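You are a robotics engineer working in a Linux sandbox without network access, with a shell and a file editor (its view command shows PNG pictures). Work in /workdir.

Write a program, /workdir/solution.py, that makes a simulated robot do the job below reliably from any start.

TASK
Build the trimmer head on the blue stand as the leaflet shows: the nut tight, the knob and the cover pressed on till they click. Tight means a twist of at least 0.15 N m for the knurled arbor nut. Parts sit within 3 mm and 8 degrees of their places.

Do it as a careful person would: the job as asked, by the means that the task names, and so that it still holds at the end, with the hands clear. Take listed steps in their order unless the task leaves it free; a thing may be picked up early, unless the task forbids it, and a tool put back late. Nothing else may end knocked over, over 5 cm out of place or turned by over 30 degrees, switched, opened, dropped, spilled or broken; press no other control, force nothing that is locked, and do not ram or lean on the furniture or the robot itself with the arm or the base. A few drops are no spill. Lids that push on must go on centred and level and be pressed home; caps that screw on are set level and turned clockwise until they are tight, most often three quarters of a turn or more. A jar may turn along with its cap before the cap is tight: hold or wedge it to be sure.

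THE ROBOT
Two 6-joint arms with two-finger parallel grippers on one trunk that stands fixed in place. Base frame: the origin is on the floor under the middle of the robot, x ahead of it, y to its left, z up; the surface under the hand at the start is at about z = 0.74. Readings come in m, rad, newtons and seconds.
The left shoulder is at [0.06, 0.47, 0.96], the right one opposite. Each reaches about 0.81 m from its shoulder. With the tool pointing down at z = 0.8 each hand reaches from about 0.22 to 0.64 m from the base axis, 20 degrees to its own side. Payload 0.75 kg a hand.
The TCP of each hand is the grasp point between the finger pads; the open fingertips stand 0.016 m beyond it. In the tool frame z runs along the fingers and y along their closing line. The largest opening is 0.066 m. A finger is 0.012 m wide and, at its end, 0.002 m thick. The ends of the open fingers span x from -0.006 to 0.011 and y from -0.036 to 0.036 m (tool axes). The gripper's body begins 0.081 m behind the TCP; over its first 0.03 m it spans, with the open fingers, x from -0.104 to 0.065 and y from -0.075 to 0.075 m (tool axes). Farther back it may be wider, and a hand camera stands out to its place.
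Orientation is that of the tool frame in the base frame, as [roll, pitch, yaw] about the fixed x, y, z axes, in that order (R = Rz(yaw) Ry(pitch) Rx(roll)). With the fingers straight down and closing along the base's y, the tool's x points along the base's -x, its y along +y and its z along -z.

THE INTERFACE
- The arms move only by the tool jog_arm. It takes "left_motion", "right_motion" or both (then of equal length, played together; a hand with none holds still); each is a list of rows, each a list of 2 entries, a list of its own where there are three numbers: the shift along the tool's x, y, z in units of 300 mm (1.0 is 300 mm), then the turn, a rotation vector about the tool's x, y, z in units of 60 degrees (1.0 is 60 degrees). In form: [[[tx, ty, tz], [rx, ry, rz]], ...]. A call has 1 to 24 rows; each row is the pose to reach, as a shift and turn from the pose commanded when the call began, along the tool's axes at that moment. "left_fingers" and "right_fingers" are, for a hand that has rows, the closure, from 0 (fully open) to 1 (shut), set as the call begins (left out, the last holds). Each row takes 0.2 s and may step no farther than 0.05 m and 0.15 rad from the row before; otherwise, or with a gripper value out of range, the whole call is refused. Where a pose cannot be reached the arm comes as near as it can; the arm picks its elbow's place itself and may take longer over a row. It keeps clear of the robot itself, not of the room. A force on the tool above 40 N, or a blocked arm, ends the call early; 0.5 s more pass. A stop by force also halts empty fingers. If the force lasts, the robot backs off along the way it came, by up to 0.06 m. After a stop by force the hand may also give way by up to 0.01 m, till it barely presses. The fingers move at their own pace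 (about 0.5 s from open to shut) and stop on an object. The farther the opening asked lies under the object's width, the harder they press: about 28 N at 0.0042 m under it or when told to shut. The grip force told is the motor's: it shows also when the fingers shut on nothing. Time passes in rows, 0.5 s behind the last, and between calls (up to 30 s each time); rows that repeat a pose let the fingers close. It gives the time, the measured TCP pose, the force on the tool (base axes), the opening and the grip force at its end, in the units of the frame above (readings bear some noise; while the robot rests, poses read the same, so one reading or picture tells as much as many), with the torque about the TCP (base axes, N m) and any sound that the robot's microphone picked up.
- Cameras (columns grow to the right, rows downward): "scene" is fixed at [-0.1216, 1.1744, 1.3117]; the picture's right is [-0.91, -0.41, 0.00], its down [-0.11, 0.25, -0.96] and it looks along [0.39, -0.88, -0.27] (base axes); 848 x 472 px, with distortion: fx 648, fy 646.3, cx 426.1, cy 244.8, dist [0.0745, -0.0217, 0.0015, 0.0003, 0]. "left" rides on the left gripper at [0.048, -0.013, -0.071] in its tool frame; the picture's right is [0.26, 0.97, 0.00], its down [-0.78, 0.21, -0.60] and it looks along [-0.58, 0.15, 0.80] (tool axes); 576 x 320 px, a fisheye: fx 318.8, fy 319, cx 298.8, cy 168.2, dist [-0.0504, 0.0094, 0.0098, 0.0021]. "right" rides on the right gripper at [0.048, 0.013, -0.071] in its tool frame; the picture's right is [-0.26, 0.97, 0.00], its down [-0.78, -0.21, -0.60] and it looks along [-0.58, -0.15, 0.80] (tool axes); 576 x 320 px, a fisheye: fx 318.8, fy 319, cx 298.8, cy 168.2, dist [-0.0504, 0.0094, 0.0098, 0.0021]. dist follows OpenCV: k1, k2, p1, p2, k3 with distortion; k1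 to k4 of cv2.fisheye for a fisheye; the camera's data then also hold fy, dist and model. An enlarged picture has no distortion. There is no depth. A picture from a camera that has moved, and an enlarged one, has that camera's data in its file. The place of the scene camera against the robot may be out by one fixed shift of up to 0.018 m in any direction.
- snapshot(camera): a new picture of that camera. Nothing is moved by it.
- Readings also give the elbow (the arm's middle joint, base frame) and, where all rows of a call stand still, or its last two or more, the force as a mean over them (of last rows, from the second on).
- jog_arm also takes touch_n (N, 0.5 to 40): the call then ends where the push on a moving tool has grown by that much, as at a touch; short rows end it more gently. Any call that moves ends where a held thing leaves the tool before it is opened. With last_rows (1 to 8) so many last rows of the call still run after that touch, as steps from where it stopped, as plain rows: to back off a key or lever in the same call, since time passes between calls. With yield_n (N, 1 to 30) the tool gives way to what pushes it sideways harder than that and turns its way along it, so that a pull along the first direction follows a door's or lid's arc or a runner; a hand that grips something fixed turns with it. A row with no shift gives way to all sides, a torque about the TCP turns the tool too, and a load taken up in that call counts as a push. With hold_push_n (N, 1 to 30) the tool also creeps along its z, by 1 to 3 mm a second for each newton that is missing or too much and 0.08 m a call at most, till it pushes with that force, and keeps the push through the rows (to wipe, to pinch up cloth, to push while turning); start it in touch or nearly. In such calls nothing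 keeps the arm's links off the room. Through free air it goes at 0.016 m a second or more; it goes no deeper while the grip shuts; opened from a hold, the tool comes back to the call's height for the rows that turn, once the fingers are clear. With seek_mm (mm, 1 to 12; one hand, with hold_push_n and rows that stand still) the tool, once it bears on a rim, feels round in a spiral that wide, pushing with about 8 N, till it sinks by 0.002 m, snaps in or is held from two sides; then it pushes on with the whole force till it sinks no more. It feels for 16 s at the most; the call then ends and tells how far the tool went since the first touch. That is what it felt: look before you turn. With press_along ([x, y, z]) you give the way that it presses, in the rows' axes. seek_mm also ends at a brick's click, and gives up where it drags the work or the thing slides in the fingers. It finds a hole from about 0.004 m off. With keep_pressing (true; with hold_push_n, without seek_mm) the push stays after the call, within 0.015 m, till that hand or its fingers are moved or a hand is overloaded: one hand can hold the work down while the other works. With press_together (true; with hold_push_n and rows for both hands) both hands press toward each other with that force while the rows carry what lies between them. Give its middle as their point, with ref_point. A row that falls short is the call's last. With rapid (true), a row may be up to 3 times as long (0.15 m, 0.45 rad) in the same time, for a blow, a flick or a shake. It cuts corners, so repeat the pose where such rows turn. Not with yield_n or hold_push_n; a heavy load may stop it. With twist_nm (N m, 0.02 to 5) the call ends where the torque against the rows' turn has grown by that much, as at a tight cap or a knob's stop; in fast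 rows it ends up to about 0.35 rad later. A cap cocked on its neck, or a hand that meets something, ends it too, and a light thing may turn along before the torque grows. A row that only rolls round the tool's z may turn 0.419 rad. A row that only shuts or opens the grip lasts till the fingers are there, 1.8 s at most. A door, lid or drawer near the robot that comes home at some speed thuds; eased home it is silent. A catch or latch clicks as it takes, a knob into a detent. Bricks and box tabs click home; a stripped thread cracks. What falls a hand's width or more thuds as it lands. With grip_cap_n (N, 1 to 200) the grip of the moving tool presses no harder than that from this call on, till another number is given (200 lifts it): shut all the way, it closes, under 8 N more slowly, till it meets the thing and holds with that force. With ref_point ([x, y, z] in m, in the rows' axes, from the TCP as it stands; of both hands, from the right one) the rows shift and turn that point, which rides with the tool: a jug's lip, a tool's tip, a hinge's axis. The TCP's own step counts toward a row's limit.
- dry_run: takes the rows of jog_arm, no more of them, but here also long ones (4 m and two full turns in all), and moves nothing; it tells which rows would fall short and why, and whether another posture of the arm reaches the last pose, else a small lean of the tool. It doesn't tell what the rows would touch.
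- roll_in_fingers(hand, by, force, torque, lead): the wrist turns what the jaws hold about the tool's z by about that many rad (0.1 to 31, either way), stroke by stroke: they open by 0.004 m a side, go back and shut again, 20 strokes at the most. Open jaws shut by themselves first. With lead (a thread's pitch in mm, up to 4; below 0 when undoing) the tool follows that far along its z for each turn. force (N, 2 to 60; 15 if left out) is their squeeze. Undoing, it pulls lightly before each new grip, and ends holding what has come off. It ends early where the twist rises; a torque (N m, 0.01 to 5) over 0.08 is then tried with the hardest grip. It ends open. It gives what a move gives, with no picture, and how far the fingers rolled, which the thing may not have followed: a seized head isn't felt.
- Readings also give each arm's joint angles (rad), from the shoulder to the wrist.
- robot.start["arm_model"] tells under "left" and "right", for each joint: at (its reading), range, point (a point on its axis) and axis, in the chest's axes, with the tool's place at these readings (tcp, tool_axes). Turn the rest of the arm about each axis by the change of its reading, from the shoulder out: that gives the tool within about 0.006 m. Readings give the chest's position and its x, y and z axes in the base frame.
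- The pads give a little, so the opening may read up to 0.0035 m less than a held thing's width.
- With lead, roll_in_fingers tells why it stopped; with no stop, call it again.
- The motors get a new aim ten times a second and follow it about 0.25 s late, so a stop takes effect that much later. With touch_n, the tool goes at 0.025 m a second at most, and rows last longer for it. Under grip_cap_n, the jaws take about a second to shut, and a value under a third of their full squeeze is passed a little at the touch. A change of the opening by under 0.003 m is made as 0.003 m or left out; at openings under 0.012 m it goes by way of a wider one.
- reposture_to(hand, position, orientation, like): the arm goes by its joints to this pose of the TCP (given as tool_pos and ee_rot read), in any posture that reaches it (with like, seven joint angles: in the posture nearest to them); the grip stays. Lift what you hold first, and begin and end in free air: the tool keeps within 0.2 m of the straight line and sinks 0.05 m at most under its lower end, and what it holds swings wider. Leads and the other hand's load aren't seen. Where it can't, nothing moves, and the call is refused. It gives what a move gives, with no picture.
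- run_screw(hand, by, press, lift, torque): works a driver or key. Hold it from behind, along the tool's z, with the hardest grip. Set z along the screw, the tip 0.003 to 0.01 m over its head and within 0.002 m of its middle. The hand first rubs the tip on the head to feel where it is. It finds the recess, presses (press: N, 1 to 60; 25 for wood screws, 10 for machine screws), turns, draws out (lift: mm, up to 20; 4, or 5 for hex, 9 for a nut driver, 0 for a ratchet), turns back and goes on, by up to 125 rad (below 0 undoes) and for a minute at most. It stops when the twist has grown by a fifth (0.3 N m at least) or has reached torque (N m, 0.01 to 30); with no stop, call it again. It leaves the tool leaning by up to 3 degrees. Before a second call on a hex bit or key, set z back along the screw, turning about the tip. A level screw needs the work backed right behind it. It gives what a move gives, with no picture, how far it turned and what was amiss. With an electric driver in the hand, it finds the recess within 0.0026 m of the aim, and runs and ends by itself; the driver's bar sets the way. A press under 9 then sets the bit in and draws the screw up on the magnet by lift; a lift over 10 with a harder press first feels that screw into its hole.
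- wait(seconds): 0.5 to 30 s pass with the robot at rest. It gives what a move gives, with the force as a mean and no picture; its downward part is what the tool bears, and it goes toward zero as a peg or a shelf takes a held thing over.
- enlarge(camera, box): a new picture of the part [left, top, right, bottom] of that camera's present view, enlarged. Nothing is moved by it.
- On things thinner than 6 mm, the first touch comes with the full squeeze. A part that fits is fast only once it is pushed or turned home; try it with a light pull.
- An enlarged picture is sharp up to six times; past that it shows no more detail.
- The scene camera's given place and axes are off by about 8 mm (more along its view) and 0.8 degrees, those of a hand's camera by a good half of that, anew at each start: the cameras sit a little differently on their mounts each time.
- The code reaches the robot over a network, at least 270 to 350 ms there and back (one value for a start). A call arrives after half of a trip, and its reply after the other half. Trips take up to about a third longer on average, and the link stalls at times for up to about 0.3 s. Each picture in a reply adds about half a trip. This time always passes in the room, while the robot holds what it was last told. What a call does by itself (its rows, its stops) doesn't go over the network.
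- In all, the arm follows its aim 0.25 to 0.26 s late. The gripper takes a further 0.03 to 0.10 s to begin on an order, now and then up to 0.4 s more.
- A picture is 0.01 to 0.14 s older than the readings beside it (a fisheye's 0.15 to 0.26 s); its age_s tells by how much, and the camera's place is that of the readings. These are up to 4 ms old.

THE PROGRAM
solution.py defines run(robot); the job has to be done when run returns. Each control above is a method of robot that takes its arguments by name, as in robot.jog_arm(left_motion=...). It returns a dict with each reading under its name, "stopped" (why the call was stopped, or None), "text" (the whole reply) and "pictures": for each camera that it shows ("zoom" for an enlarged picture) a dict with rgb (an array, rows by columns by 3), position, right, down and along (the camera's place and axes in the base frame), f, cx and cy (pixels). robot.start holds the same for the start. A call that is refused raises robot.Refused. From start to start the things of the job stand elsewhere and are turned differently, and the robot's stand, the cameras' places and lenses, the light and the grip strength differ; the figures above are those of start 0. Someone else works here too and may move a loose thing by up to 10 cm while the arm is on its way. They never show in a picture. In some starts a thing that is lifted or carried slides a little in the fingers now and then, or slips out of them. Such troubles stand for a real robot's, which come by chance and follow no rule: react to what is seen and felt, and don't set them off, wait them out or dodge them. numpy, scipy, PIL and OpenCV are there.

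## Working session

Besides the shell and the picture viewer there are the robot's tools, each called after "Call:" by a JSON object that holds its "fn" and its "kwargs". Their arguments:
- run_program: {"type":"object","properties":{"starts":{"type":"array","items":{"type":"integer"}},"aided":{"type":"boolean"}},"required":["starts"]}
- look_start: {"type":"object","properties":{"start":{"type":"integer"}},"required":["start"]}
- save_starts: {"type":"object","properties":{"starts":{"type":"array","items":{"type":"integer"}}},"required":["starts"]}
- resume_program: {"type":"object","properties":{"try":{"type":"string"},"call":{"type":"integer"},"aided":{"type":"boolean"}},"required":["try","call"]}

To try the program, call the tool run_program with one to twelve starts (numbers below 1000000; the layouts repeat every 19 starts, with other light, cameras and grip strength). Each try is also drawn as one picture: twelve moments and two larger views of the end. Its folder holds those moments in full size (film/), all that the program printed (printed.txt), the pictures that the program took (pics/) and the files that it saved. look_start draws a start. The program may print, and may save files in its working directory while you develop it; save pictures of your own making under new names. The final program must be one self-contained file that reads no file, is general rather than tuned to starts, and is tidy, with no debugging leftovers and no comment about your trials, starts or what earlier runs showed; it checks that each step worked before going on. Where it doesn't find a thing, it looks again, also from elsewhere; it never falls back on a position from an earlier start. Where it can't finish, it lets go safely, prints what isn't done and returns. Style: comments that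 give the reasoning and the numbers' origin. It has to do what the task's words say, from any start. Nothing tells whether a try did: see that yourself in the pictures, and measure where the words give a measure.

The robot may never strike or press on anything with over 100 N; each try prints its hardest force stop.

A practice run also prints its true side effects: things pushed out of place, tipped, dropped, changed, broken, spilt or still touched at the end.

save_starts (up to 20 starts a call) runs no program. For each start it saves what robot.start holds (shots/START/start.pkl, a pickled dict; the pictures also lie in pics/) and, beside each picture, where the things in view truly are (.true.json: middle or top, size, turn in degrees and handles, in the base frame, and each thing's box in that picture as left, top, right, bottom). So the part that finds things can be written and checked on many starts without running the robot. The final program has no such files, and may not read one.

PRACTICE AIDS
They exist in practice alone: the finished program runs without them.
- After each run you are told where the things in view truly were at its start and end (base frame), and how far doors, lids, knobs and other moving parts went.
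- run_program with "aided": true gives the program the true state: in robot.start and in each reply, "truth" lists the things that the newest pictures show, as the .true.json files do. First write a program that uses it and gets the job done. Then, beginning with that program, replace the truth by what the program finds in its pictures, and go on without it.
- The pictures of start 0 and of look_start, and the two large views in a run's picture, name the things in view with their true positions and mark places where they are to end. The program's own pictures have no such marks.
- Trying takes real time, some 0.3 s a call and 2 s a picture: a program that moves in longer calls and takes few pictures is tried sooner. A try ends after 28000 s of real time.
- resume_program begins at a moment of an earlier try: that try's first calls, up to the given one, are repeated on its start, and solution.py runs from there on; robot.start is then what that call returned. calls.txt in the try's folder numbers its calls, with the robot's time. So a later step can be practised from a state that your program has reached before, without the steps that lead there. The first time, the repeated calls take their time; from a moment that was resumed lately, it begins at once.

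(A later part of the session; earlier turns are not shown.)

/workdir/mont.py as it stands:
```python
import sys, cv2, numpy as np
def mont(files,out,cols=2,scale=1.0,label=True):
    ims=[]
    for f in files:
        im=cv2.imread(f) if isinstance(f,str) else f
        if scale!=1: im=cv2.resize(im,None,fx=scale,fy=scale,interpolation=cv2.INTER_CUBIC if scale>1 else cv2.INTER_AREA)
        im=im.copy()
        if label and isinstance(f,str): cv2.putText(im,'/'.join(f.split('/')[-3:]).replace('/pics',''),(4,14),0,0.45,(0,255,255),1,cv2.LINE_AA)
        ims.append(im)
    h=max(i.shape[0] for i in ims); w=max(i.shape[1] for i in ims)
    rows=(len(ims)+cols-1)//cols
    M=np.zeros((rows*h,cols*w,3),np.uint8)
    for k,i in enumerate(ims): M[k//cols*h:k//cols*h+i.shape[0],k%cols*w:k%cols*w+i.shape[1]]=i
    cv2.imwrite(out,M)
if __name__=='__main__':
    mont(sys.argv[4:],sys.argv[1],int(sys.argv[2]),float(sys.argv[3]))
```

```bash
cd /workdir && cat src/30_arm.py src/40_calibrate.py
```

```text
# ------------------------------------------------------------------------------ arms

# From each joint to the next one with the arm straight up, as the robot's arm model has it.
LINKS = np.array([[0, 0, 0], [0.05955, 0, 0.3], [0, 0, 0.3], [0, 0, 0], [0, 0, 0.19975], [0, 0, 0]])
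JOINTS = [0, 1, 3, 4, 5, 6]     # the third of the seven readings is a dummy
STIFFNESS = np.array([66, 185, 290, 70, 250, 20])   # N m / rad: force readings against aim less angle
# Where the hand cameras are said to sit on their tools (the mean of their given poses).
MOUNTS = {"left": pose(rot([-0.5438, -0.4190, 1.2641]), [0.0492, -0.0123, -0.0714]),
          "right": pose(rot([-0.4477, -0.5827, 1.7595]), [0.0467, 0.0123, -0.0718])}
# The middle between the fingertips' ends, in the tool frame. All hand poses below are of this point.
TIP = shift(0.0027, 0.0, 0.0174)
WRIST_TO_TIP = LINKS[4, 2] + TIP[2, 3]
OPEN = 0.066
# Upper arm and forearm add up to 0.606 m; the rest is room for the aim's lead.
STRETCH = 0.592


def hand_down(facing, lean=0.0):
    """Fingers down, the camera looking toward heading facing, the tips leaning that way."""
    return rot(UP * facing) @ rot([0, -lean, 0]) @ np.diag([-1.0, 1.0, -1.0])


def lifted(poses, heights):
    poses = np.array(poses)
    poses[..., 2, 3] += heights
    return poses


class Arm:
    """One arm, steered by its joints.

    Each joint is a spring to its aim with dry friction: it stands still until the aim leads
    by some milliradians. The class keeps track of the aim and adds that lead to it."""

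    def __init__(self, robot, side):
        self.robot, self.side = robot, side
        self.mirror = 1 if side == "right" else -1
        self.shoulder = np.array([0.06, -0.47 * self.mirror, 0.96])
        self.axes = np.array([[0, 0, self.mirror], [0, 1, 0]])[[0, 1, 1, 0, 1, 0]]
        self.limits = np.array(robot.start["arm_model"][side]["range"])[JOINTS]
        self.offsets = np.zeros(6)      # true joint angles less the read ones
        self.mount, self.fingertips = MOUNTS[side], TIP
        self.lens = robot.start["pictures"][side]
        self.drift = np.zeros(6)        # how far the dead bands lie off their usual places
        self.load = self.hold = None    # the part in the hand, and its pose from the fingertips
        self.clicks = 0
        self.read(robot.start)
        self.aim = self.q.copy()

    # --- kinematics

    def tool(self, q, point=(0, 0, 0)):
        """The tool's pose at these joint angles, and the Jacobian of a point of it."""
        T, axes, pivots = shift(*self.shoulder), [], []
        for axis, link, angle in zip(self.axes, LINKS, q):
            axes.append(T[:3, :3] @ axis)
            pivots.append(T[:3, 3])
            T = T @ pose(rot(axis * angle)) @ shift(*link)
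        return T, np.vstack([np.cross(axes, apply(T, point) - pivots).T, np.array(axes).T])

    def tips(self, q=None):
        return self.tool((self.q if q is None else q) + self.offsets)[0] @ self.fingertips

    def eye(self, q=None):
        return self.tool((self.q if q is None else q) + self.offsets)[0] @ self.mount

    def jacobian(self, q, point=(0, 0, 0)):
        return self.tool(q + self.offsets, apply(self.fingertips, point))[1]

    def solve(self, tools):
        """Joint angles for a stack of tool poses, and how far each puts the wrist from the shoulder."""
        wrist = tools[:, :3, 3] - LINKS[4, 2] * tools[:, :3, 2] - self.shoulder
        upper, fore, crank = norm(LINKS[1]), LINKS[2, 2], np.arctan2(LINKS[1, 0], LINKS[1, 2])
        stretch = np.linalg.norm(wrist, axis=1)
        bend = np.arccos(np.clip((stretch ** 2 - upper ** 2 - fore ** 2) / (2 * upper * fore), -1, 1))
        waist = np.arctan2(wrist[:, 1], wrist[:, 0])
        slope = np.arccos(wrist[:, 2] / stretch) - np.arctan2(fore * np.sin(bend), upper + fore * np.cos(bend))
        M = Rotation.from_euler("zy", np.c_[-waist, -slope - bend]).as_matrix() @ tools[:, :3, :3]
        return np.c_[self.mirror * waist, slope - crank, bend + crank,
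                     self.mirror * np.arctan2(M[:, 1, 2], M[:, 0, 2]), np.arccos(np.clip(M[:, 2, 2], -1, 1)),
                     self.mirror * np.arctan2(M[:, 2, 1], -M[:, 2, 0])], stretch

    def postures(self, poses):
        """The joint readings that truly put the fingertips at these poses, the stretch, and
        which are possible. A straight wrist is singular, so it is kept bent."""
        q, stretch = self.solve(poses @ inv(self.fingertips))
        q -= self.offsets
        inside = ((q > self.limits[:, 0] + 0.02) & (q < self.limits[:, 1] - 0.02)).all(1)
        return q, stretch, inside & (q[:, 4] > 0.12) & (q[:, 2] > 0.4) & (stretch < STRETCH + 0.006)

    def strain(self, poses):
        """What it costs to work at these poses: the arm's tremor grows toward full stretch,
        and the wrist steers badly when it is nearly straight or rolled far."""
        q, stretch, possible = self.postures(poses)
        possible &= (stretch < STRETCH) & (q[:, 4] > 0.3) & (np.abs(q[:, 3]) < 1.9) & (np.abs(q[:, 5]) < 2.9)
        cost = ((np.maximum(stretch - 0.54, 0) / 0.04) ** 2 + (np.maximum(0.6 - q[:, 4], 0) / 0.3) ** 2
                + 0.1 * q[:, 3] ** 2 + 0.04 * q[:, 5] ** 2)
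        return np.where(possible, cost, np.inf)

    def need(self, T):
        q, _, possible = self.postures(T[None])
        if not possible[0]:
            raise Trouble(f"the {self.side} arm does not reach {np.round(T[:3, 3], 3)}")
        return q[0]

    def distance(self, points):
        return np.linalg.norm((points - self.shoulder)[..., :2], axis=-1)

    def bearing(self, point):
        return heading(point - self.shoulder)

    def drawn_in(self, T, stretch=STRETCH):
        """T moved level toward the shoulder, as far as is needed to be within reach."""
        wrist = apply(T @ inv(self.fingertips), -LINKS[4]) - self.shoulder
        excess = norm(wrist[:2]) - np.sqrt(stretch ** 2 - wrist[2] ** 2)
        return shift(*-max(excess, 0) * flat(heading(wrist))) @ T

    def steered(self, q, point, goal):
        """q with the wrist turned so that a point of the hand is plumb over goal. Shoulder and
        elbow jump by millimetres when they are reversed, the wrist does not."""
        q = q.copy()
        for _ in range(2):
            miss = (goal - apply(self.tips(q), point))[:2]
            q[3:5] += np.linalg.solve(self.jacobian(q, point)[:2, 3:5], miss)
        return q

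    # --- readings and commands

    def read(self, reply):
        name = self.side + "_"
        T = pose(Rotation.from_euler("xyz", reply[name + "ee_rot"]).as_matrix(), reply[name + "tool_pos"])
        # The tool's pose is read ten times finer than the joint angles are.
        coarse, fine = np.array(reply[name + "joint angles"])[JOINTS], self.solve(T[None])[0][0]
        self.q = fine if np.abs(fine - coarse).max() < 0.03 else coarse
        self.force = np.array(reply[name + "contact_force"])
        self.moment = np.array(reply[name + "moment"])
        self.width = reply[name + "gripper_width"]
        self.listen(reply)

    def listen(self, reply):
        heard = [line for line in reply["text"].splitlines() if line.startswith("heard")]
        self.clicks += any("snap" in line or "click" in line for line in heard)
        return reply

    def dead_band(self, q):
        """The middle and the half width of the leads at which the joints stand still. The
        shoulder's grow with the weight's lever. (Measured as aim less reading, in free air.)"""
        lever = 0.306 * np.sin(q[1]) + 0.3 * np.sin(q[1] + q[2])
        return (self.drift + [0, -0.038 * lever, -0.008, 0, 0, 0],
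                np.array([0.006, 0.028 * lever, 0.007, 0.003, 0.0025, 0.006]))

    def lead_for(self, force):
        """The lead with which the joints make the fingertips press with this force. A lead
        straight down would also shove sideways as hard, since the joints differ in stiffness."""
        return self.jacobian(self.q)[:3].T @ force / STIFFNESS

    def play(self, aims, **options):
        """Sends joint aims, one a row. Tells whether they ran to their end without the asked stop."""
        for first in range(0, len(aims), 24):
            base, rows = inv(self.tool(self.aim)[0]), []
            for aim in aims[first:first + 24]:
                D = base @ self.tool(aim)[0]
                rows.append([list(D[:3, 3] / 0.3), list(rotvec(D[:3, :3]) / (np.pi / 3))])
            reply = self.robot.jog_arm(**{self.side + "_motion": rows}, **options)
            self.read(reply)
            self.aim = np.array(self.q if reply["stopped"] else aim)
            if self.load and (self.width < 1.5 * MM or "left the tool" in (reply["stopped"] or "")):
                part, self.load = self.load, None
                part.lose(self.tips() @ self.hold)
                raise Trouble(f"the {part.shape.name} slipped out of the fingers")
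            if reply["stopped"]:
                if "twist_nm" in options and "twist" in reply["stopped"]:
                    return False
                raise Trouble(reply["stopped"])
        return True

    def rows_to(self, start, end, stride=0.04):
        """Joint angles from start to end, in steps that a row may take."""
        rates = np.array([self.tool(start + share * (end - start))[1] @ (end - start) for share in (0, 0.5, 1)])
        n = int(np.linalg.norm(rates.reshape(3, 2, 3) / [[stride], [0.125]], axis=2).max()) + 1
        return [start + (end - start) * k / n for k in range(1, n + 1)]

    def follow(self, poses, stride):
        """Takes the fingertips through these poses in straight lines, each joint with its lead."""
        end, line = self.need(poses[-1]), []
        for a, b in zip([self.tips()] + poses, poses):
            way = gap(a, b)
            n = int(max(norm(way[:3]) / stride, norm(way[3:]) / 0.13)) + 1
            line += [self.drawn_in(nudged(a, way * k / n)) for k in range(1, n + 1)]
        path, _, possible = self.postures(np.array(line))
        start, aims, before, way = self.q, [self.aim], self.q, np.zeros(6)
        for q in [*path[:-1][possible[:-1]], end]:
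            way = np.where(np.abs(q - before) > 1e-5, np.sign(q - before), way)
            middle, half = self.dead_band(q)
            aims += self.rows_to(aims[-1], q + middle + way * half)
            before = q
        self.play(aims[1:])
        # A joint that slid ends at its dead band's edge; this keeps track of where the band lies.
        lead = self.aim - self.q - middle
        expected = np.where((self.q - start) * way > 0.002, way * half, np.clip(lead, -half, half))
        self.drift += np.clip(lead - expected, -0.008, 0.008) * [0.5, 0.5, 0.5, 0.2, 0.25, 0.3]

    def line_to(self, T):
        self.follow([T], 0.008)

    def rise(self, height):
        self.line_to(self.drawn_in(raised(self.tips(), height)))

    def travel(self, T, terrain):
        """Up as far as the things on the way make it necessary, across, and down to T."""
        start, end = [self.need(self.drawn_in(raised(at, 0.015))) for at in (self.tips(), T)]
        poses = np.array([self.tips(q) for q in [start] + self.rows_to(start, end, 0.025)])
        points = np.vstack([Fingers(self.width).skin, HAND_BODY])
        if self.load:
            points = np.vstack([points, apply(self.hold, self.load.shape.skin[::7])])
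        z = poses[:, 2, 3] + np.maximum(0.018 - terrain.room(poses, points, terrain.wide), 0)
        z = np.minimum(np.maximum.accumulate(z), np.maximum.accumulate(z[::-1])[::-1])
        z = np.max([z, np.r_[z[1:], 0], np.r_[0, z[:-1]]], 0)
        self.follow([self.drawn_in(at) for at in lifted(poses, z - poses[:, 2, 3])] + [raised(T, 0.01), T], 0.03)

    def parked(self):
        return pose(hand_down(0), self.shoulder + [0.25, 0, 0.07])

    def start_up(self):
        """Goes to the parking pose by an absolute command, which makes the aim known."""
        q = self.need(self.parked())
        self.aim = q + self.dead_band(q)[0]
        T = self.tool(self.aim)[0]
        self.read(self.robot.reposture_to(
            hand=self.side, position=list(T[:3, 3]), like=list(np.insert(self.aim, 2, 0)),
            orientation=list(Rotation.from_matrix(T[:3, :3]).as_euler("xyz"))))
        self.grip(OPEN)

    def grip(self, opening):
        """Sets the fingers' opening, 0 to grip; the arm rests in the middle of its dead bands."""
        if opening == 0 or abs(min(opening, OPEN) - self.width) > 1.5 * MM:
            rest = self.rows_to(self.aim, self.q + self.dead_band(self.q)[0])
            self.play(rest + rest[-1:] * 3, **{self.side + "_fingers": float(np.clip(1 - opening / OPEN, 0, 1))})

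    # --- moves in touch

    def sink(self, T, point, depth, sway, turns):
        """One step down, a point of the hand kept plumb over where T has it. The wrist circles
        meanwhile: at rest the friction is so high that no chamfer would guide the part."""
        q = self.need(raised(self.tips(), -depth))
        q[0] = self.q[0]
        q[5] += gap(self.tips(q), T)[3:] @ self.jacobian(q)[3:, 5]
        q = self.steered(q, point, apply(T, point))
        middle, half = self.dead_band(q)
        end = q + middle + half * np.clip((q - self.q) / 0.002, -1, 1) * [0, 1, 1, 0, 0, 1]
        n, aims = 6 * turns + 2, []
        for k in range(1, n + 1):
            swerve = sway / WRIST_TO_TIP * min(1, 1.3 * np.sin(np.pi * k / n)) * flat(k * np.pi / 3)
            aims.append(self.aim + (end - self.aim) * min(1, k / 4) + np.r_[0, 0, 0, swerve])
        self.play(aims)

    def lower(self, T, point=(0, 0, 0), floor=0.0, patience=0, entry=0.0):
        """Lowers the hand toward T till it is floor above it or bears on something, and gives
        its height over T. A step of 2.8 mm that is held up pushes with about 4 N, too little
        to turn a part in the pads. With patience, it then feels round in wider circles."""
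        def height():
            return apply(self.tips(), point)[2] - apply(T, point)[2]

        stuck = False
        sway = 1.2 * MM
        for _ in range(40):
            before = height()
            if before < floor + 0.8 * MM:
                break
            step = min(5 * MM if 9 * MM < before < entry - 6 * MM else 2.8 * MM, before - floor + 0.3 * MM)
            self.sink(T, point, step, sway, 3 if stuck else 1)
            stuck = before - height() < 0.3 * step
            patience -= stuck
            if stuck and (patience < 0 or height() < 1.8 * MM):
                break
            sway = min(sway + MM, 4 * MM) if stuck else 1.2 * MM
        return height()

    def press(self):
        """Presses down ever harder, up to just under the robot's stop at 40 N, till it clicks."""
        clicks, aside = self.clicks, np.zeros(3)
        for newtons in 9, 15, 21, 26, 30, 33, 35:
            aim = self.q + self.dead_band(self.q)[0] + self.lead_for(aside - newtons * UP)
            self.play(self.rows_to(self.aim, aim, 0.004) + [aim])
            aside[:2] += 0.4 * self.force[:2]
            if self.clicks > clicks or norm(self.force) > 34:
                break
        self.play(self.rows_to(self.aim, self.q + self.dead_band(self.q)[0], 0.01))

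    def drag(self, way):
        """Moves the fingertips level by way against friction. Each step adds to the push what
        the last one fell short, and to the leads what the hand strayed from the line."""
        start, along, push, lead = self.tips(), unit(way), 0.0, np.zeros(6)
        done = wanted = 0.0
        for _ in range(int(norm(way) / 0.01) + 8):
            push = np.clip(push + 400 * (wanted - done), 0, 24)
            lead += 0.6 * (self.need(shift(*along * done) @ start) - self.q)
            wanted = min(done + 0.012, norm(way))
            q = self.need(shift(*along * wanted) @ start)
            self.play(self.rows_to(self.aim, q + self.dead_band(q)[0] + lead + self.lead_for(push * along), 0.006))
            done = (self.tips() - start)[:3, 3] @ along
            if done > norm(way) - 0.003:
                break
        self.play(self.rows_to(self.aim, self.q + self.dead_band(self.q)[0], 0.01))

    def roll(self, angle, axis, depth=0.0, **options):
        """Rolls the hand to this angle (clockwise from above) and lowers it by the shoulder.
        The fingertips lie 3 mm off the last joint's axis, so the wrist keeps them over axis."""
        turn = self.mirror * angle - self.q[5]
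        way = np.array([0, -depth / self.jacobian(self.q)[2, 1], 0, 0, 0, turn])
        middle, half = self.dead_band(self.q)
        lead = middle + half * np.sign(way)
        n = max(int(abs(turn) / 0.4) + 1, 4)
        aims = [self.steered(self.q + way * k / n, (0, 0, 0), axis) + lead for k in range(1, n + 1)]
        return self.play(aims + aims[-1:], rapid=True, **options)

    # --- the hand's camera

    def gaze(self, point, distance, turn=0.0, lean=0.0, off=0.47, lowest=TABLE + 0.13):
        """A hand pose whose camera sees point from about so far, off rad from the fingers'
        direction: 0.47 is between the fingertips. Turn is from facing outward."""
        camera = apply(inv(self.fingertips), self.mount[:3, 3])
        ray = unit([-np.tan(off), camera[1] / camera[2], 1])
        for outward in np.arange(0, 0.55, 0.05):
            R = rot(np.cross(flat(self.bearing(point)), UP) * outward) @ hand_down(self.bearing(point) + turn, lean)
            high_enough = (lowest - point[2] + (R @ camera)[2]) / -(R @ ray)[2]
            T = pose(R, point - R @ (camera + ray * max(distance, high_enough)))
            if self.postures(T[None])[1][0] < 0.575:
                break
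        return self.drawn_in(T, 0.58)

    def screens(self):
        """What the hand puts in its own camera's way."""
        held = [(self.load.shape, self.tips() @ self.hold)] if self.load else []
        return [(Fingers(self.width), self.tips())] + held

    def glance(self):
        picture = self.listen(self.robot.snapshot(camera=self.side))["pictures"][self.side]
        return Glance(picture, self.eye(), self.screens())

    def look(self, point, radius):
        """An enlarged picture of what lies within radius of a point, as far as it is in view."""
        size = np.array(self.lens["rgb"].shape[1::-1])
        half = self.lens["f"] * np.arctan2(radius, norm(point - self.eye()[:3, 3]))
        half = int(np.clip(half, 48, size[1] // 2))     # under 48 px it gets no sharper
        x, y = np.clip(fisheye(self.lens, self.eye(), point), half, size - half).astype(int).tolist()
        reply = self.robot.enlarge(camera=self.side, box=[x - half, y - half, x + half, y + half])
        return View(self.listen(reply)["pictures"]["zoom"], self.eye())


# ----------------------------------------------------------------------- calibration

def fit_fingers(arm):
    """The open fingertips' pose in the frame of the hand's camera."""
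    view = arm.look(apply(arm.tips(), [0, 0, -0.028]), 0.039)
    view.eye = MOUNTS[arm.side]
    guesses = [shift(z=z * MM) @ TIP for z in range(-12, 13, 3)]
    fit = search(view, Fingers(arm.width), guesses, 0.016, (0.005, 0.01))
    fit.T = inv(view.eye) @ fit.T
    return fit


def calibrate(sightings, fingers):
    """Finds each arm's joint offsets and camera mount from sightings of the level stand.

    A sighting is (arm, joint readings, the stand's pose in the camera's frame, stay); those
    of one stay show the stand at one place. Gives each sighting's misfit in metres."""
    arms = list(fingers)
    stays = sorted({stay for *_, stay in sightings})
    guess = [np.r_[arm.offsets, gap(MOUNTS[arm.side], arm.mount)] for arm in arms]
    for stay in stays:
        T = [arm.eye(q) @ C for arm, q, C, s in sightings if s == stay][-1]
        guess.append([T[0, 3], T[1, 3], heading(T[:, 0])])

    def misfits(x):
        for arm, d in zip(arms, x[:12 * len(arms)].reshape(-1, 12)):
            arm.offsets, arm.mount = d[:6].copy(), nudged(MOUNTS[arm.side], d[6:])
            arm.fingertips = arm.mount @ fingers[arm]
        places = dict(zip(stays, x[12 * len(arms):].reshape(-1, 3)))
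        misses = []
        for arm, q, C, stay in sightings:
            seen, (px, py, turn) = arm.eye(q) @ C, places[stay]
            turn = heading(seen[:, 0]) + wrap(turn - heading(seen[:, 0]), np.pi)
            misses.append(gap(shift(px, py, TABLE) @ spin(turn), seen))
        return np.array(misses)

    def residuals(x):
        # Spreads: of a fit to one picture, of the joints' errors, of the mounts, of the fingers.
        parts = [(misfits(x) / [4e-4, 4e-4, 4e-4, 0.0025, 0.0025, 0.02]).ravel()]
        for arm, d in zip(arms, x[:12 * len(arms)].reshape(-1, 12)):
            parts += [d / np.repeat([0.04, 0.04, 0.008, 0.008], 3),
                      gap(TIP, arm.fingertips) / np.repeat([6e-4, 0.006], 3)]
        return np.concatenate(parts)

    x = least_squares(residuals, np.concatenate(guess), loss="soft_l1", f_scale=1.5, x_scale=0.01).x
    return np.linalg.norm(misfits(x)[:, :3], axis=1)
```

```bash
cd /workdir && cat src/50_terrain.py src/60_plan.py; cat dv.py; cat truth.py; ls; ls dev runs shots | head -100
```

```text
# ------------------------------------------------------------------------ free space

def hand_body():
    """Points on the gripper's body, its camera and the wrist, from the fingertips. The first
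    two blocks are the body's given bounds."""
    blocks = [(-107, 62, 75, 98), (-107, 62, 75, 130), (30, 62, 30, 80), (-45, 45, 45, 217)]
    return MM * np.array([(x, y, -back) for far, near, side, back in blocks
                          for x in np.linspace(far, near, (near - far) // 20 + 2)
                          for y in np.linspace(-side, side, side // 10 + 2)])


HAND_BODY = hand_body()


class Terrain:
    """A map, in cells of 1 mm, of the heights that the hand has to stay above.

    The hand comes and goes plumb, so what is clear at the bottom is clear all the way."""

    CORNER, SIZE = np.array([0.0, -0.85]), (950, 1700)

    def __init__(self, things, outline, ground=TABLE):
        z = np.full(self.SIZE, ground, np.float32)
        for shape, T in things:
            points = apply(T, shape.skin)
            np.maximum.at(z, self.cells(points), points[:, 2].astype(np.float32))
        self.outline = outline
        if outline is not None:
            # The leaflet (0.27 m high, leaning back by 20 degrees) and the baskets stand at least
            # 25 mm beyond the work's outline, never on the robot's side of it.
            beyond = self.distances(np.vstack([outline, [(0, -0.7, 0), (0, 0.7, 0)]]))
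            z = np.maximum(z, TABLE + np.clip((beyond - 0.025) / 0.35, 0, 0.27))
        z[:195] = np.maximum(z[:195], 0.84)     # the robot's own platform
        self.tight, self.roomy, self.wide = (cv2.dilate(z, disc(margin)) for margin in (1, 5, 15))

    def cells(self, points):
        cells = ((points[..., :2] - self.CORNER) / MM + 0.5).astype(np.int32)
        return tuple(np.clip(cells[..., k], 0, self.SIZE[k] - 1) for k in range(2))

    def distances(self, points):
        """A map of the distance to the points' convex hull."""
        outside = np.ones(self.SIZE, np.uint8)
        cv2.fillConvexPoly(outside, cv2.convexHull(np.column_stack(self.cells(points)[::-1])), 0)
        return cv2.distanceTransform(outside, cv2.DIST_L2, 5) * np.float32(MM)

    def room(self, poses, points, heights):
        """At each pose, the least height of these points of the hand over a map."""
        rooms = []
        for first in range(0, len(poses), 500):
            T = poses[first:first + 500]
            P = points @ T[:, :3, :3].transpose(0, 2, 1) + T[:, None, :3, 3]
            rooms.append((P[..., 2] - heights[self.cells(P)]).min(1))
        return np.concatenate(rooms + [[]])

    def cost(self, poses, opening):
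        """Infinite where the hand would touch something, 1 where a finger comes within 5 mm."""
        fingers = Fingers(opening).skin
        cost = np.where(self.room(poses, HAND_BODY, self.roomy) < 2 * MM, np.inf, 0)
        for heights, worse in (self.roomy, 1), (self.tight, np.inf):
            test = np.flatnonzero(cost == (worse > 1))
            cost[test[self.room(poses[test], fingers, heights) < 0]] = worse
        return cost

    def spots(self, radius, arms):
        """Level free places for a part, those that both arms reach best first."""
        points = np.mgrid[0.24:0.8:0.01, -0.6:0.6:0.01, 0:1].reshape(3, -1).T
        # The table is sure to go on for 0.1 m round the work's outline.
        points = points[self.distances(self.outline)[self.cells(points)] < 0.05]
        round_it = np.array([share * (radius + 0.01) * flat(a) for share in np.linspace(0, 1, 6)
                             for a in np.arange(0, 2 * np.pi, 0.2)])
        heights = self.roomy[self.cells(points[:, None] + round_it)]
        points[:, 2] = heights[:, 0]
        points = points[(np.ptp(heights, axis=1) < MM) & (points[:, 2] < BOARD_TOP + MM)]
        spots = []
        for point in points[np.argsort(np.max([arm.distance(points) for arm in arms], 0))]:
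            if all(norm(point - other) > 0.03 + 0.002 * len(spots) for other in spots):
                spots.append(point)
        return spots[:18]


# -------------------------------------------------------------------------- planning

# How a part is held and seated (mm).
#   grip: height of the point that the fingers aim at; depths: how far their tips may pass it,
#   best first; width: of the part there; on, z: the part that the seat is reckoned from, and
#   the height on it; entry: the height over the seat where the part starts to engage; short:
#   the height from which it slides home by itself.
Handling = namedtuple("Handling", "grip depths width on z entry short")
HANDLING = {
    HOUSING: Handling(37, (10, 5), 4, STAND, 30, 21.5, 0),
    WASHER: Handling(1.5, (6, 3.5, 1.2), 31.8, STAND, 35, 16.5, 10),
    NUT: Handling(8, (5, 2), 20.3, STAND, 47, 4.5, 0),      # on the start of the thread
    EYELET: Handling(10, (3, 0), 10, HOUSING, 12.9, 29.1, 9),
    SPRING: Handling(14, (4, -1), 26.6, STAND, 38, 16, 4),
    SPOOL: Handling(33, (5,), 37.7, STAND, 42, 30, 0),
    KNOB: Handling(11, (5,), 39.5, SPOOL, 42, 8, 0),
    COVER: Handling(19, (4.5,), 52.7, HOUSING, 35, 31, 0),
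}
SLOT = 45.3 * MM        # from the housing's axis to the middle of a seated eyelet
RELEASE = 8 * MM        # the fingers let go by this much at a seat, where there is little room
REGRIP = 4.0            # the cost of putting a part down and taking it anew
TURNS = np.array([spin(k * np.pi / 12) for k in range(24)])

Grasp = namedtuple("Grasp", "G width opening cost")     # G: the fingertips' pose in the part's frame


def grasps_of(shape):
    """The ways to hold a part. A round part's all close along its y; its turns supply the rest."""
    how = HANDLING[shape]
    sides = [(0, np.zeros(3), how.width)]
    if shape is HOUSING:        # by its wall, away from the slots
        sides = [(a + np.pi / 2, 45.8 * flat(a), how.width) for a in np.r_[36:145:18, 216:325:18] * DEG]
    elif shape is EYELET:       # by its faces, or across its flanges
        sides.append((np.pi / 2, np.zeros(3), how.width))
        sides[0] = (0, np.zeros(3), 18)
    leans = [-50, -45, -40, -30, -20, -10, 0, 10, 20, 30, 40, 45, 50]
    leans = sorted({(lean + 90 * k) % 360 for lean in leans for k in [0, 2, 1, 3][:len(shape.rests)]})
    grasps = []
    for (facing, point, width), about, lean, depth in product(sides, (0, np.pi), leans, how.depths):
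        G = pose(hand_down(facing + about, lean * DEG), (point + how.grip * UP) * MM) @ shift(z=depth * MM)
        play = 20 if shape is HOUSING else 14
        grasps.append(Grasp(G, width * MM, min((width + play) * MM, OPEN), 0.6 * how.depths.index(depth)))
    return grasps


def turned_level(T, direction=UP):
    """A round part's pose, turned about its own axis till its y is square to direction."""
    return T @ spin(heading(T[:3, :3].T @ direction))


class Plan:
    """The cheapest way of a part to one of its seats, or with no seats, to a free spot.

    A part that lies on its side, or that the nearer arm cannot seat, is put down on the way
    and gripped anew. That is a shortest path through places and grasps, found by iteration."""

    def __init__(self, arms, shape, terrain, seats):
        self.arms, self.shape, self.terrain = arms, shape, terrain
        self.grasps = grasps_of(shape)
        seats = list(seats) + [shape.flipped(seat) for seat in seats if shape.either_end]
        self.places = np.array([seat @ TURNS if shape.round else seat for seat in seats]).reshape(-1, 4, 4)
        self.seats = len(self.places)
        self.costs = self.table(self.places, self.grasps, True)
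        self.to_go = np.zeros(self.seats)       # the cost from each place on

    def table(self, places, grasps, seating, arms=None):
        """The cost of each arm's holding the part by each grasp at each place."""
        arms = arms or self.arms
        poses = places[:, None] @ np.array([grasp.G for grasp in grasps])
        openings = np.array([grasp.width + RELEASE if seating else grasp.opening for grasp in grasps])
        openings = np.broadcast_to(openings, poses.shape[:2])
        lean, roll = np.arccos(np.clip(-poses[..., 2, 2], -1, 1)), np.abs(poses[..., 2, 1])
        cost = np.full(poses.shape[:2] + (len(arms),), np.inf)
        # The hand comes down plumb, so the line on which the fingers close has to be nearly level.
        fair = (lean < 62 * DEG) & (roll < 0.35)
        if fair.any():
            above = (HANDLING[self.shape].entry + 10) * MM if seating else 0.02
            for k, arm in enumerate(arms):
                strain = np.maximum(arm.strain(poses[fair]), arm.strain(lifted(poses[fair], above)))
                cost[fair, k] = (strain + 0.7 * lean[fair] ** 2) * (4 if seating else 1) + 4 * roll[fair]
        if seating:
            poses = lifted(poses, HANDLING[self.shape].short * MM)
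        for opening in np.unique(openings):
            test = np.isfinite(cost).any(2) & (openings == opening)
            cost[test] += self.terrain.cost(poses[test], opening)[:, None]
        return cost

    def add_spots(self, upright_only):
        rests = self.shape.rests[:1 + self.shape.either_end] if upright_only else self.shape.rests
        spots = self.terrain.spots(max(self.shape.radius, 0.02), self.arms)
        places = np.array([self.shape.centred(turn[:3, :3] @ R, spot + self.shape.drop(R) * UP)
                           for spot in spots for R in rests for turn in TURNS]).reshape(-1, 4, 4)
        costs = self.table(places, self.grasps, False)
        self.places, self.costs = np.concatenate([self.places, places]), np.concatenate([self.costs, costs])
        self.to_go = np.r_[self.to_go, np.full(len(places), np.inf)]
        if not self.seats:
            self.to_go = np.where(places[:, 2, 2] > 0.9, 0, REGRIP)
            return
        on_end = self.shape.round & (np.abs(places[:, 2, 2]) > 0.9)
        for _ in range(4):
            to_go = REGRIP + (costs + self.once_held()).min((1, 2))
            any_turn = to_go.reshape(-1, len(TURNS)).min(1).repeat(len(TURNS))
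            self.to_go[self.seats:] = np.where(on_end, any_turn, to_go)

    def once_held(self):
        """The cost from each arm's holding the part by each grasp on."""
        onward = (self.costs + self.to_go[:, None, None]).min(0, initial=np.inf)
        return onward + [[grasp.cost] for grasp in self.grasps]

    def pick(self, T):
        """The arm, the grasp and the hand's pose with which to take the part that lies at T."""
        starts = turned_level(T) @ TURNS if self.shape.round else T[None]
        narrow = [grasp._replace(opening=grasp.width + 7 * MM) for grasp in self.grasps]
        here = np.array([self.table(starts, self.grasps, False), 1 + self.table(starts, narrow, False)])
        if not (here + self.once_held()).min() < here.min() + REGRIP + 1 and len(self.places) == self.seats:
            self.add_spots(upright_only=T[2, 2] > 0.8)
        total = here + self.once_held()
        if np.isinf(total.min()):
            raise Trouble(f"there is no way to take the {self.shape.name} from where it lies")
        kind, start, index, arm = np.unravel_index(total.argmin(), total.shape)
        grasp = (self.grasps, narrow)[kind][index]
        return self.arms[arm], grasp, starts[start] @ grasp.G

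    def put(self, arm, grasp, may_seat):
        """The hand's pose at the best place for what it holds, and whether that is a seat."""
        hold = arm.hold
        if self.shape.round:
            hold = turned_level(hold, np.cross([0, 1, 0], hold[:3, 2]))
        grasps = [grasp._replace(G=inv(hold))]
        total = self.table(self.places[:self.seats], grasps, True, [arm]).ravel() + (0 if may_seat else np.inf)
        if np.isinf(total).all() and len(self.places) == self.seats:
            self.add_spots(upright_only=False)
        total = np.r_[total, self.table(self.places[self.seats:], grasps, False, [arm]).ravel()]
        total += np.minimum(self.to_go, 10 * REGRIP)
        if np.isinf(total).all():
            raise Trouble(f"there is no place to put the {self.shape.name}")
        return self.places[total.argmin()] @ inv(hold), total.argmin() < self.seats

"""dev helpers"""
import glob,json,pickle,cv2,numpy as np,sys,time
np.set_printoptions(precision=4,suppress=True,linewidth=170)
from mont import mont
from truth import truth
def load_src(upto='99'):
    g={}
    src=''.join(open(f).read() for f in sorted(glob.glob('/workdir/src/*.py')) if f.split('/')[-1][:2]<=upto)
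    open('/tmp/src_all.py','w').write(src)
    exec(compile(src,'/tmp/src_all.py','exec'),g); return g
globals().update({k:v for k,v in load_src().items() if not k.startswith('__')})
def pic(path):
    d=json.load(open(path.replace('.png','.json'))); d['rgb']=cv2.imread(path)[:,:,::-1].copy(); return d
def eye_of(d):
    return pose(Rotation.from_matrix(np.array([d['right'],d['down'],d['along']]).T).as_matrix(),d['position'])
def view(run,n):
    d=pic(glob.glob(f'/workdir/runs/{run}*/pics/{n:03d}_zoom.png')[0]); return View(d,eye_of(d))
def draw(v,items,scale=1,text='',gain=1):
    im=cv2.resize(np.clip(v.rgb[:,:,::-1].astype(float)*gain,0,255).astype(np.uint8),None,fx=scale,fy=scale,interpolation=cv2.INTER_CUBIC)
    for it in items:
        sh,T=it[:2]; sc=it[2] if len(it)>2 else ()
        P,D=seen_edges(v,sh,T,sc)
        if not len(P): continue
        uv,n=outline(v,T,P,D); o,c=v.crossings(uv,n,3); ok=(c*np.exp(-.5*(o/1.3)**2)).max(1)>.4
        for p,k in zip(uv,ok): cv2.circle(im,tuple(np.round(((p+.5)*scale-.5)*8).astype(int)),10,(0,255,0) if k else (0,0,255),-1,cv2.LINE_AA,3)
    cv2.putText(im,text,(4,16),0,.5,(0,255,255),1,cv2.LINE_AA)
    return im
def shape_fit(make,par,obs,free=None,rounds=(6,4,3,3),screens=None):
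    """obs: list of [view,T]; fits dimensions and poses together"""
    from scipy.optimize import least_squares
    par=dict(par); free=free or list(par)
    for reach in rounds:
        sh=make(**par); data=[]
        for i,ob in enumerate(obs):
            v,T=ob[:2]; sc=ob[2] if len(ob)>2 else ()
            T=ob[1]=refine(v,sh,T,firmness(.02,.2,.2 if sh.fold else 1e-3,T[:3,2]),sc,(reach,3)).T
            eye=apply(inv(T),v.eye[:3,3])/MM; P,D=sh.edges(eye); Pv,_=seen_edges(v,sh,T,sc)
            idx=np.array([np.abs(P*MM-p).sum(1).argmin() for p in Pv])
            uv,n=outline(v,T,P[idx]*MM,D[idx]); o,c=v.crossings(uv,n,reach)
            like=c*np.exp(-.5*(o/(reach/2))**2); k=like.argmax(1); r=np.arange(len(k))
            dP=[]
            for f in free:
                p2=dict(par); p2[f]+=1e-4; P2=make(**p2).edges(eye)[0]
                dP.append((P2-P)[idx]/1e-4 if len(P2)==len(P) else 0*P[idx])
            data.append((v,T,P[idx],np.array(dP),uv+n*o[r,k][:,None],n,np.sqrt(like[r,k])))
        m=len(free)
        def res(x):
            out=[x[:m]*2]
            for i,(v,T,P,dP,tg,n,w) in enumerate(data):
                d=x[m+6*i:m+6*i+6]; Q=P+np.tensordot(x[:m],dP,1)
                out+=[((v.project(apply(nudged(T,d*1e-3),Q*MM))-tg)*n).sum(1)*w,d*1e-3,[0 if sh.fold else d[3:]@T[:3,2]*100]]
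            return np.concatenate(out)
        s=least_squares(res,np.zeros(m+6*len(obs)),loss='soft_l1',f_scale=.7)
        for f,d in zip(free,s.x): par[f]+=d
        for i,ob in enumerate(obs): ob[1]=nudged(ob[1],s.x[m+6*i:m+6*i+6]*1e-3)
    sd=np.sqrt(np.diag(np.linalg.pinv(s.jac.T@s.jac)))[:m]
    print(', '.join(f'{f}={par[f]:.2f}(±{e:.2f})' for f,e in zip(free,sd)))
    return par
import inspect
def defaults(f): return {k:v.default for k,v in inspect.signature(f).parameters.items()}
def dataset(name,runs='007'):
    out=[]
    for f in sorted(glob.glob(f'/workdir/runs/{runs}_*/data.pkl')):
        data,model=pickle.load(open(f,'rb'))
        for d in data:
            if d['name']==name:
                p=dict(d['pic']); p['rgb']=cv2.imdecode(p['rgb'],1); d['v']=View(p,eye_of(p)); d['run']=f.split('/')[-2]; d['model']=model; out.append(d)
    return out
def tpose(t,h):
    return pose(rot(UP*t['yaw']*DEG),np.array(t['centre'])-[0,0,h*MM/2])
class _R: pass
def arms_of(start):
    r=_R(); r.start=pickle.load(open(f'/workdir/shots/{int(start)%19}/start.pkl','rb')); return {s:Arm(r,s) for s in('left','right')}
def caldata(name):
    cal=pickle.load(open('/workdir/cal007.pkl','rb')); D=dataset(name); A={}
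    for d in D:
        a=A.setdefault(d['run'],None) or arms_of(d['run'].split('start')[1]); A[d['run']]=a; a=a[d['arm']]
        a.offsets,a.mount,a.fingertips=cal[d['run'],d['arm']]; d['v'].eye=a.eye(d['q']); d['sc']=[(Fingers(d['w']),a.tips(d['q']))]
    return D
def shape_fit2(make,par,obs,free,rounds=(6,4,3,3),level=True):
    """obs: dicts v,P(pose),sc,group; views of a group share their pose to 0.5 mm"""
    par=dict(par); m=len(free); G=sorted({o['group'] for o in obs})
    for reach in rounds:
        sh=make(**par); sh2=[make(**dict(par,**{f:par[f]+1e-4})) for f in free]; N=m+6*len(obs); H=np.zeros((N,N)); b=np.zeros(N)
        H[:m,:m]+=np.eye(m)*.5
        for i,o in enumerate(obs):
            v=o['v']; f=refine(v,sh,o['P'],firmness(.001,.01,.1 if sh.fold else 1e-3,o['P'][:3,2]),o['sc'],(reach,)); T=o['P']=f.T; o['score']=f.score
            eye=apply(inv(T),v.eye[:3,3])/MM; P,D=sh.edges(eye); Pv,_=seen_edges(v,sh,T,o['sc'])
            idx=np.array([np.abs(P*MM-p).sum(1).argmin() for p in Pv]); uv,n=outline(v,T,P[idx]*MM,D[idx]); of,c=v.crossings(uv,n,reach)
            like=c*np.exp(-.5*(of/(reach/2.2))**2); k=like.argmax(1); r=np.arange(len(k)); w=like[r,k]/4; e=of[r,k]; J=[]
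            for s2 in sh2:
                P2=s2.edges(eye)[0]; J.append(((v.project(apply(T,P2[idx]*MM))-uv)*n).sum(1)/1e-4 if len(P2)==len(P) else 0*e)
            for d in np.eye(6)*1e-6: J.append(((v.project(apply(nudged(T,d),P[idx]*MM))-uv)*n).sum(1)/1e-6)
            J=np.array(J).T; I=np.r_[np.arange(m),m+6*i+np.arange(6)]; H[np.ix_(I,I)]+=J.T@(w[:,None]*J); b[I]+=J.T@(w*e)
            I=I[m:]; H[np.ix_(I,I)]+=firmness(.02,.2,.2 if sh.fold else 1e-3,T[:3,2])
            if o.get('level'): H[I[3:5],I[3:5]]+=1/.004**2; b[I[3:5]]+=np.cross(T[:3,2],UP)[:2]/.004**2
        for g in G:
            ids=[i for i,o in enumerate(obs) if o['group']==g]; C=(np.eye(len(ids))-1/len(ids))/.0005**2
            for k in range(3):
                I=m+6*np.array(ids)+k; H[np.ix_(I,I)]+=C; b[I]-=C@[obs[i]['P'][k,3] for i in ids]
        x=np.linalg.solve(H,b)
        for f,d in zip(free,x): par[f]+=d
        for i,o in enumerate(obs): o['P']=nudged(o['P'],x[m+6*i:m+6*i+6])
    print(', '.join(f'{f}={par[f]:.2f}(±{e:.2f})' for f,e in zip(free,np.sqrt(np.diag(np.linalg.inv(H))))))
    print('scores',' '.join('%.2f'%o['score'] for o in obs),'z',[round(float(np.mean([o['P'][2,3] for o in obs if o['group']==g])),4) for g in G])
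    return par
def survey_data(run):
    data,cal=pickle.load(open(run+'/data.pkl','rb')); A=arms_of(run.split('start')[1])
    for s,a in A.items(): a.offsets,a.mount,a.fingertips=cal[s]
    for d in data:
        a=A[d['side']]; p=dict(d['pic']); p['rgb']=cv2.imdecode(p['rgb'],1); d['v']=View(p,a.eye(d['q'])); d['sc']=[(Fingers(d['w']),a.tips(d['q']))]; d['arm']=a
    return data
import json
def truth(s):
    t={}
    for c in ['scene','left','right']:
        for th in json.load(open(f'/workdir/shots/{s%19}/pics/000_{c}.true.json'))['things']:
            if 'size' in th: t[(th['name'],tuple(th['centre']))]=th
    return list(t.values())
build.sh
cal007.pkl
dev
dv.py
fing.pkl
maps.py
maps2.py
mont.py
pics
plot.py
runs
shapes_dev.py
shots
solution.py
src
src_ctx3
standobs.pkl
start0
t1.py
t10.py
t11.py
t12.py
t13.py
t14.py
t2.py
t3.py
t4.py
t5.py
t6.py
t7.py
t8.py
t9.py
t9b.py
t9c.py
truth.py
v
dev:
base0.py
base1.py
c2.py
c3.py
c4.py
collect.py
e1.py
e2.py
e3.py
e4.py
h.py
m1.py
m2.py
m3.py
p.py

runs:
002_start2
003_start15
004_start15
005_start15
006_start15
006_start3
007_start0
007_start11
007_start18
008_start15
009_start13
009_start3
010_start3
011_start3
012_start24
012_start31
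013_start10
014_start10
015_start10
016_start10
017_start10
018_start10
019_start10
020_start10
021_start10
022_start10
023_start10
024_start10
025_start10
026_start10
027_start22
027_start27
028_start38
028_start39
028_start40
028_start42
028_start43
028_start44
028_start45
028_start47
028_start49
028_start50
028_start52
028_start55

shots:
0
1
10
11
12
13
14
15
16
17
18
2
3
4
5
6
7
8
9
```

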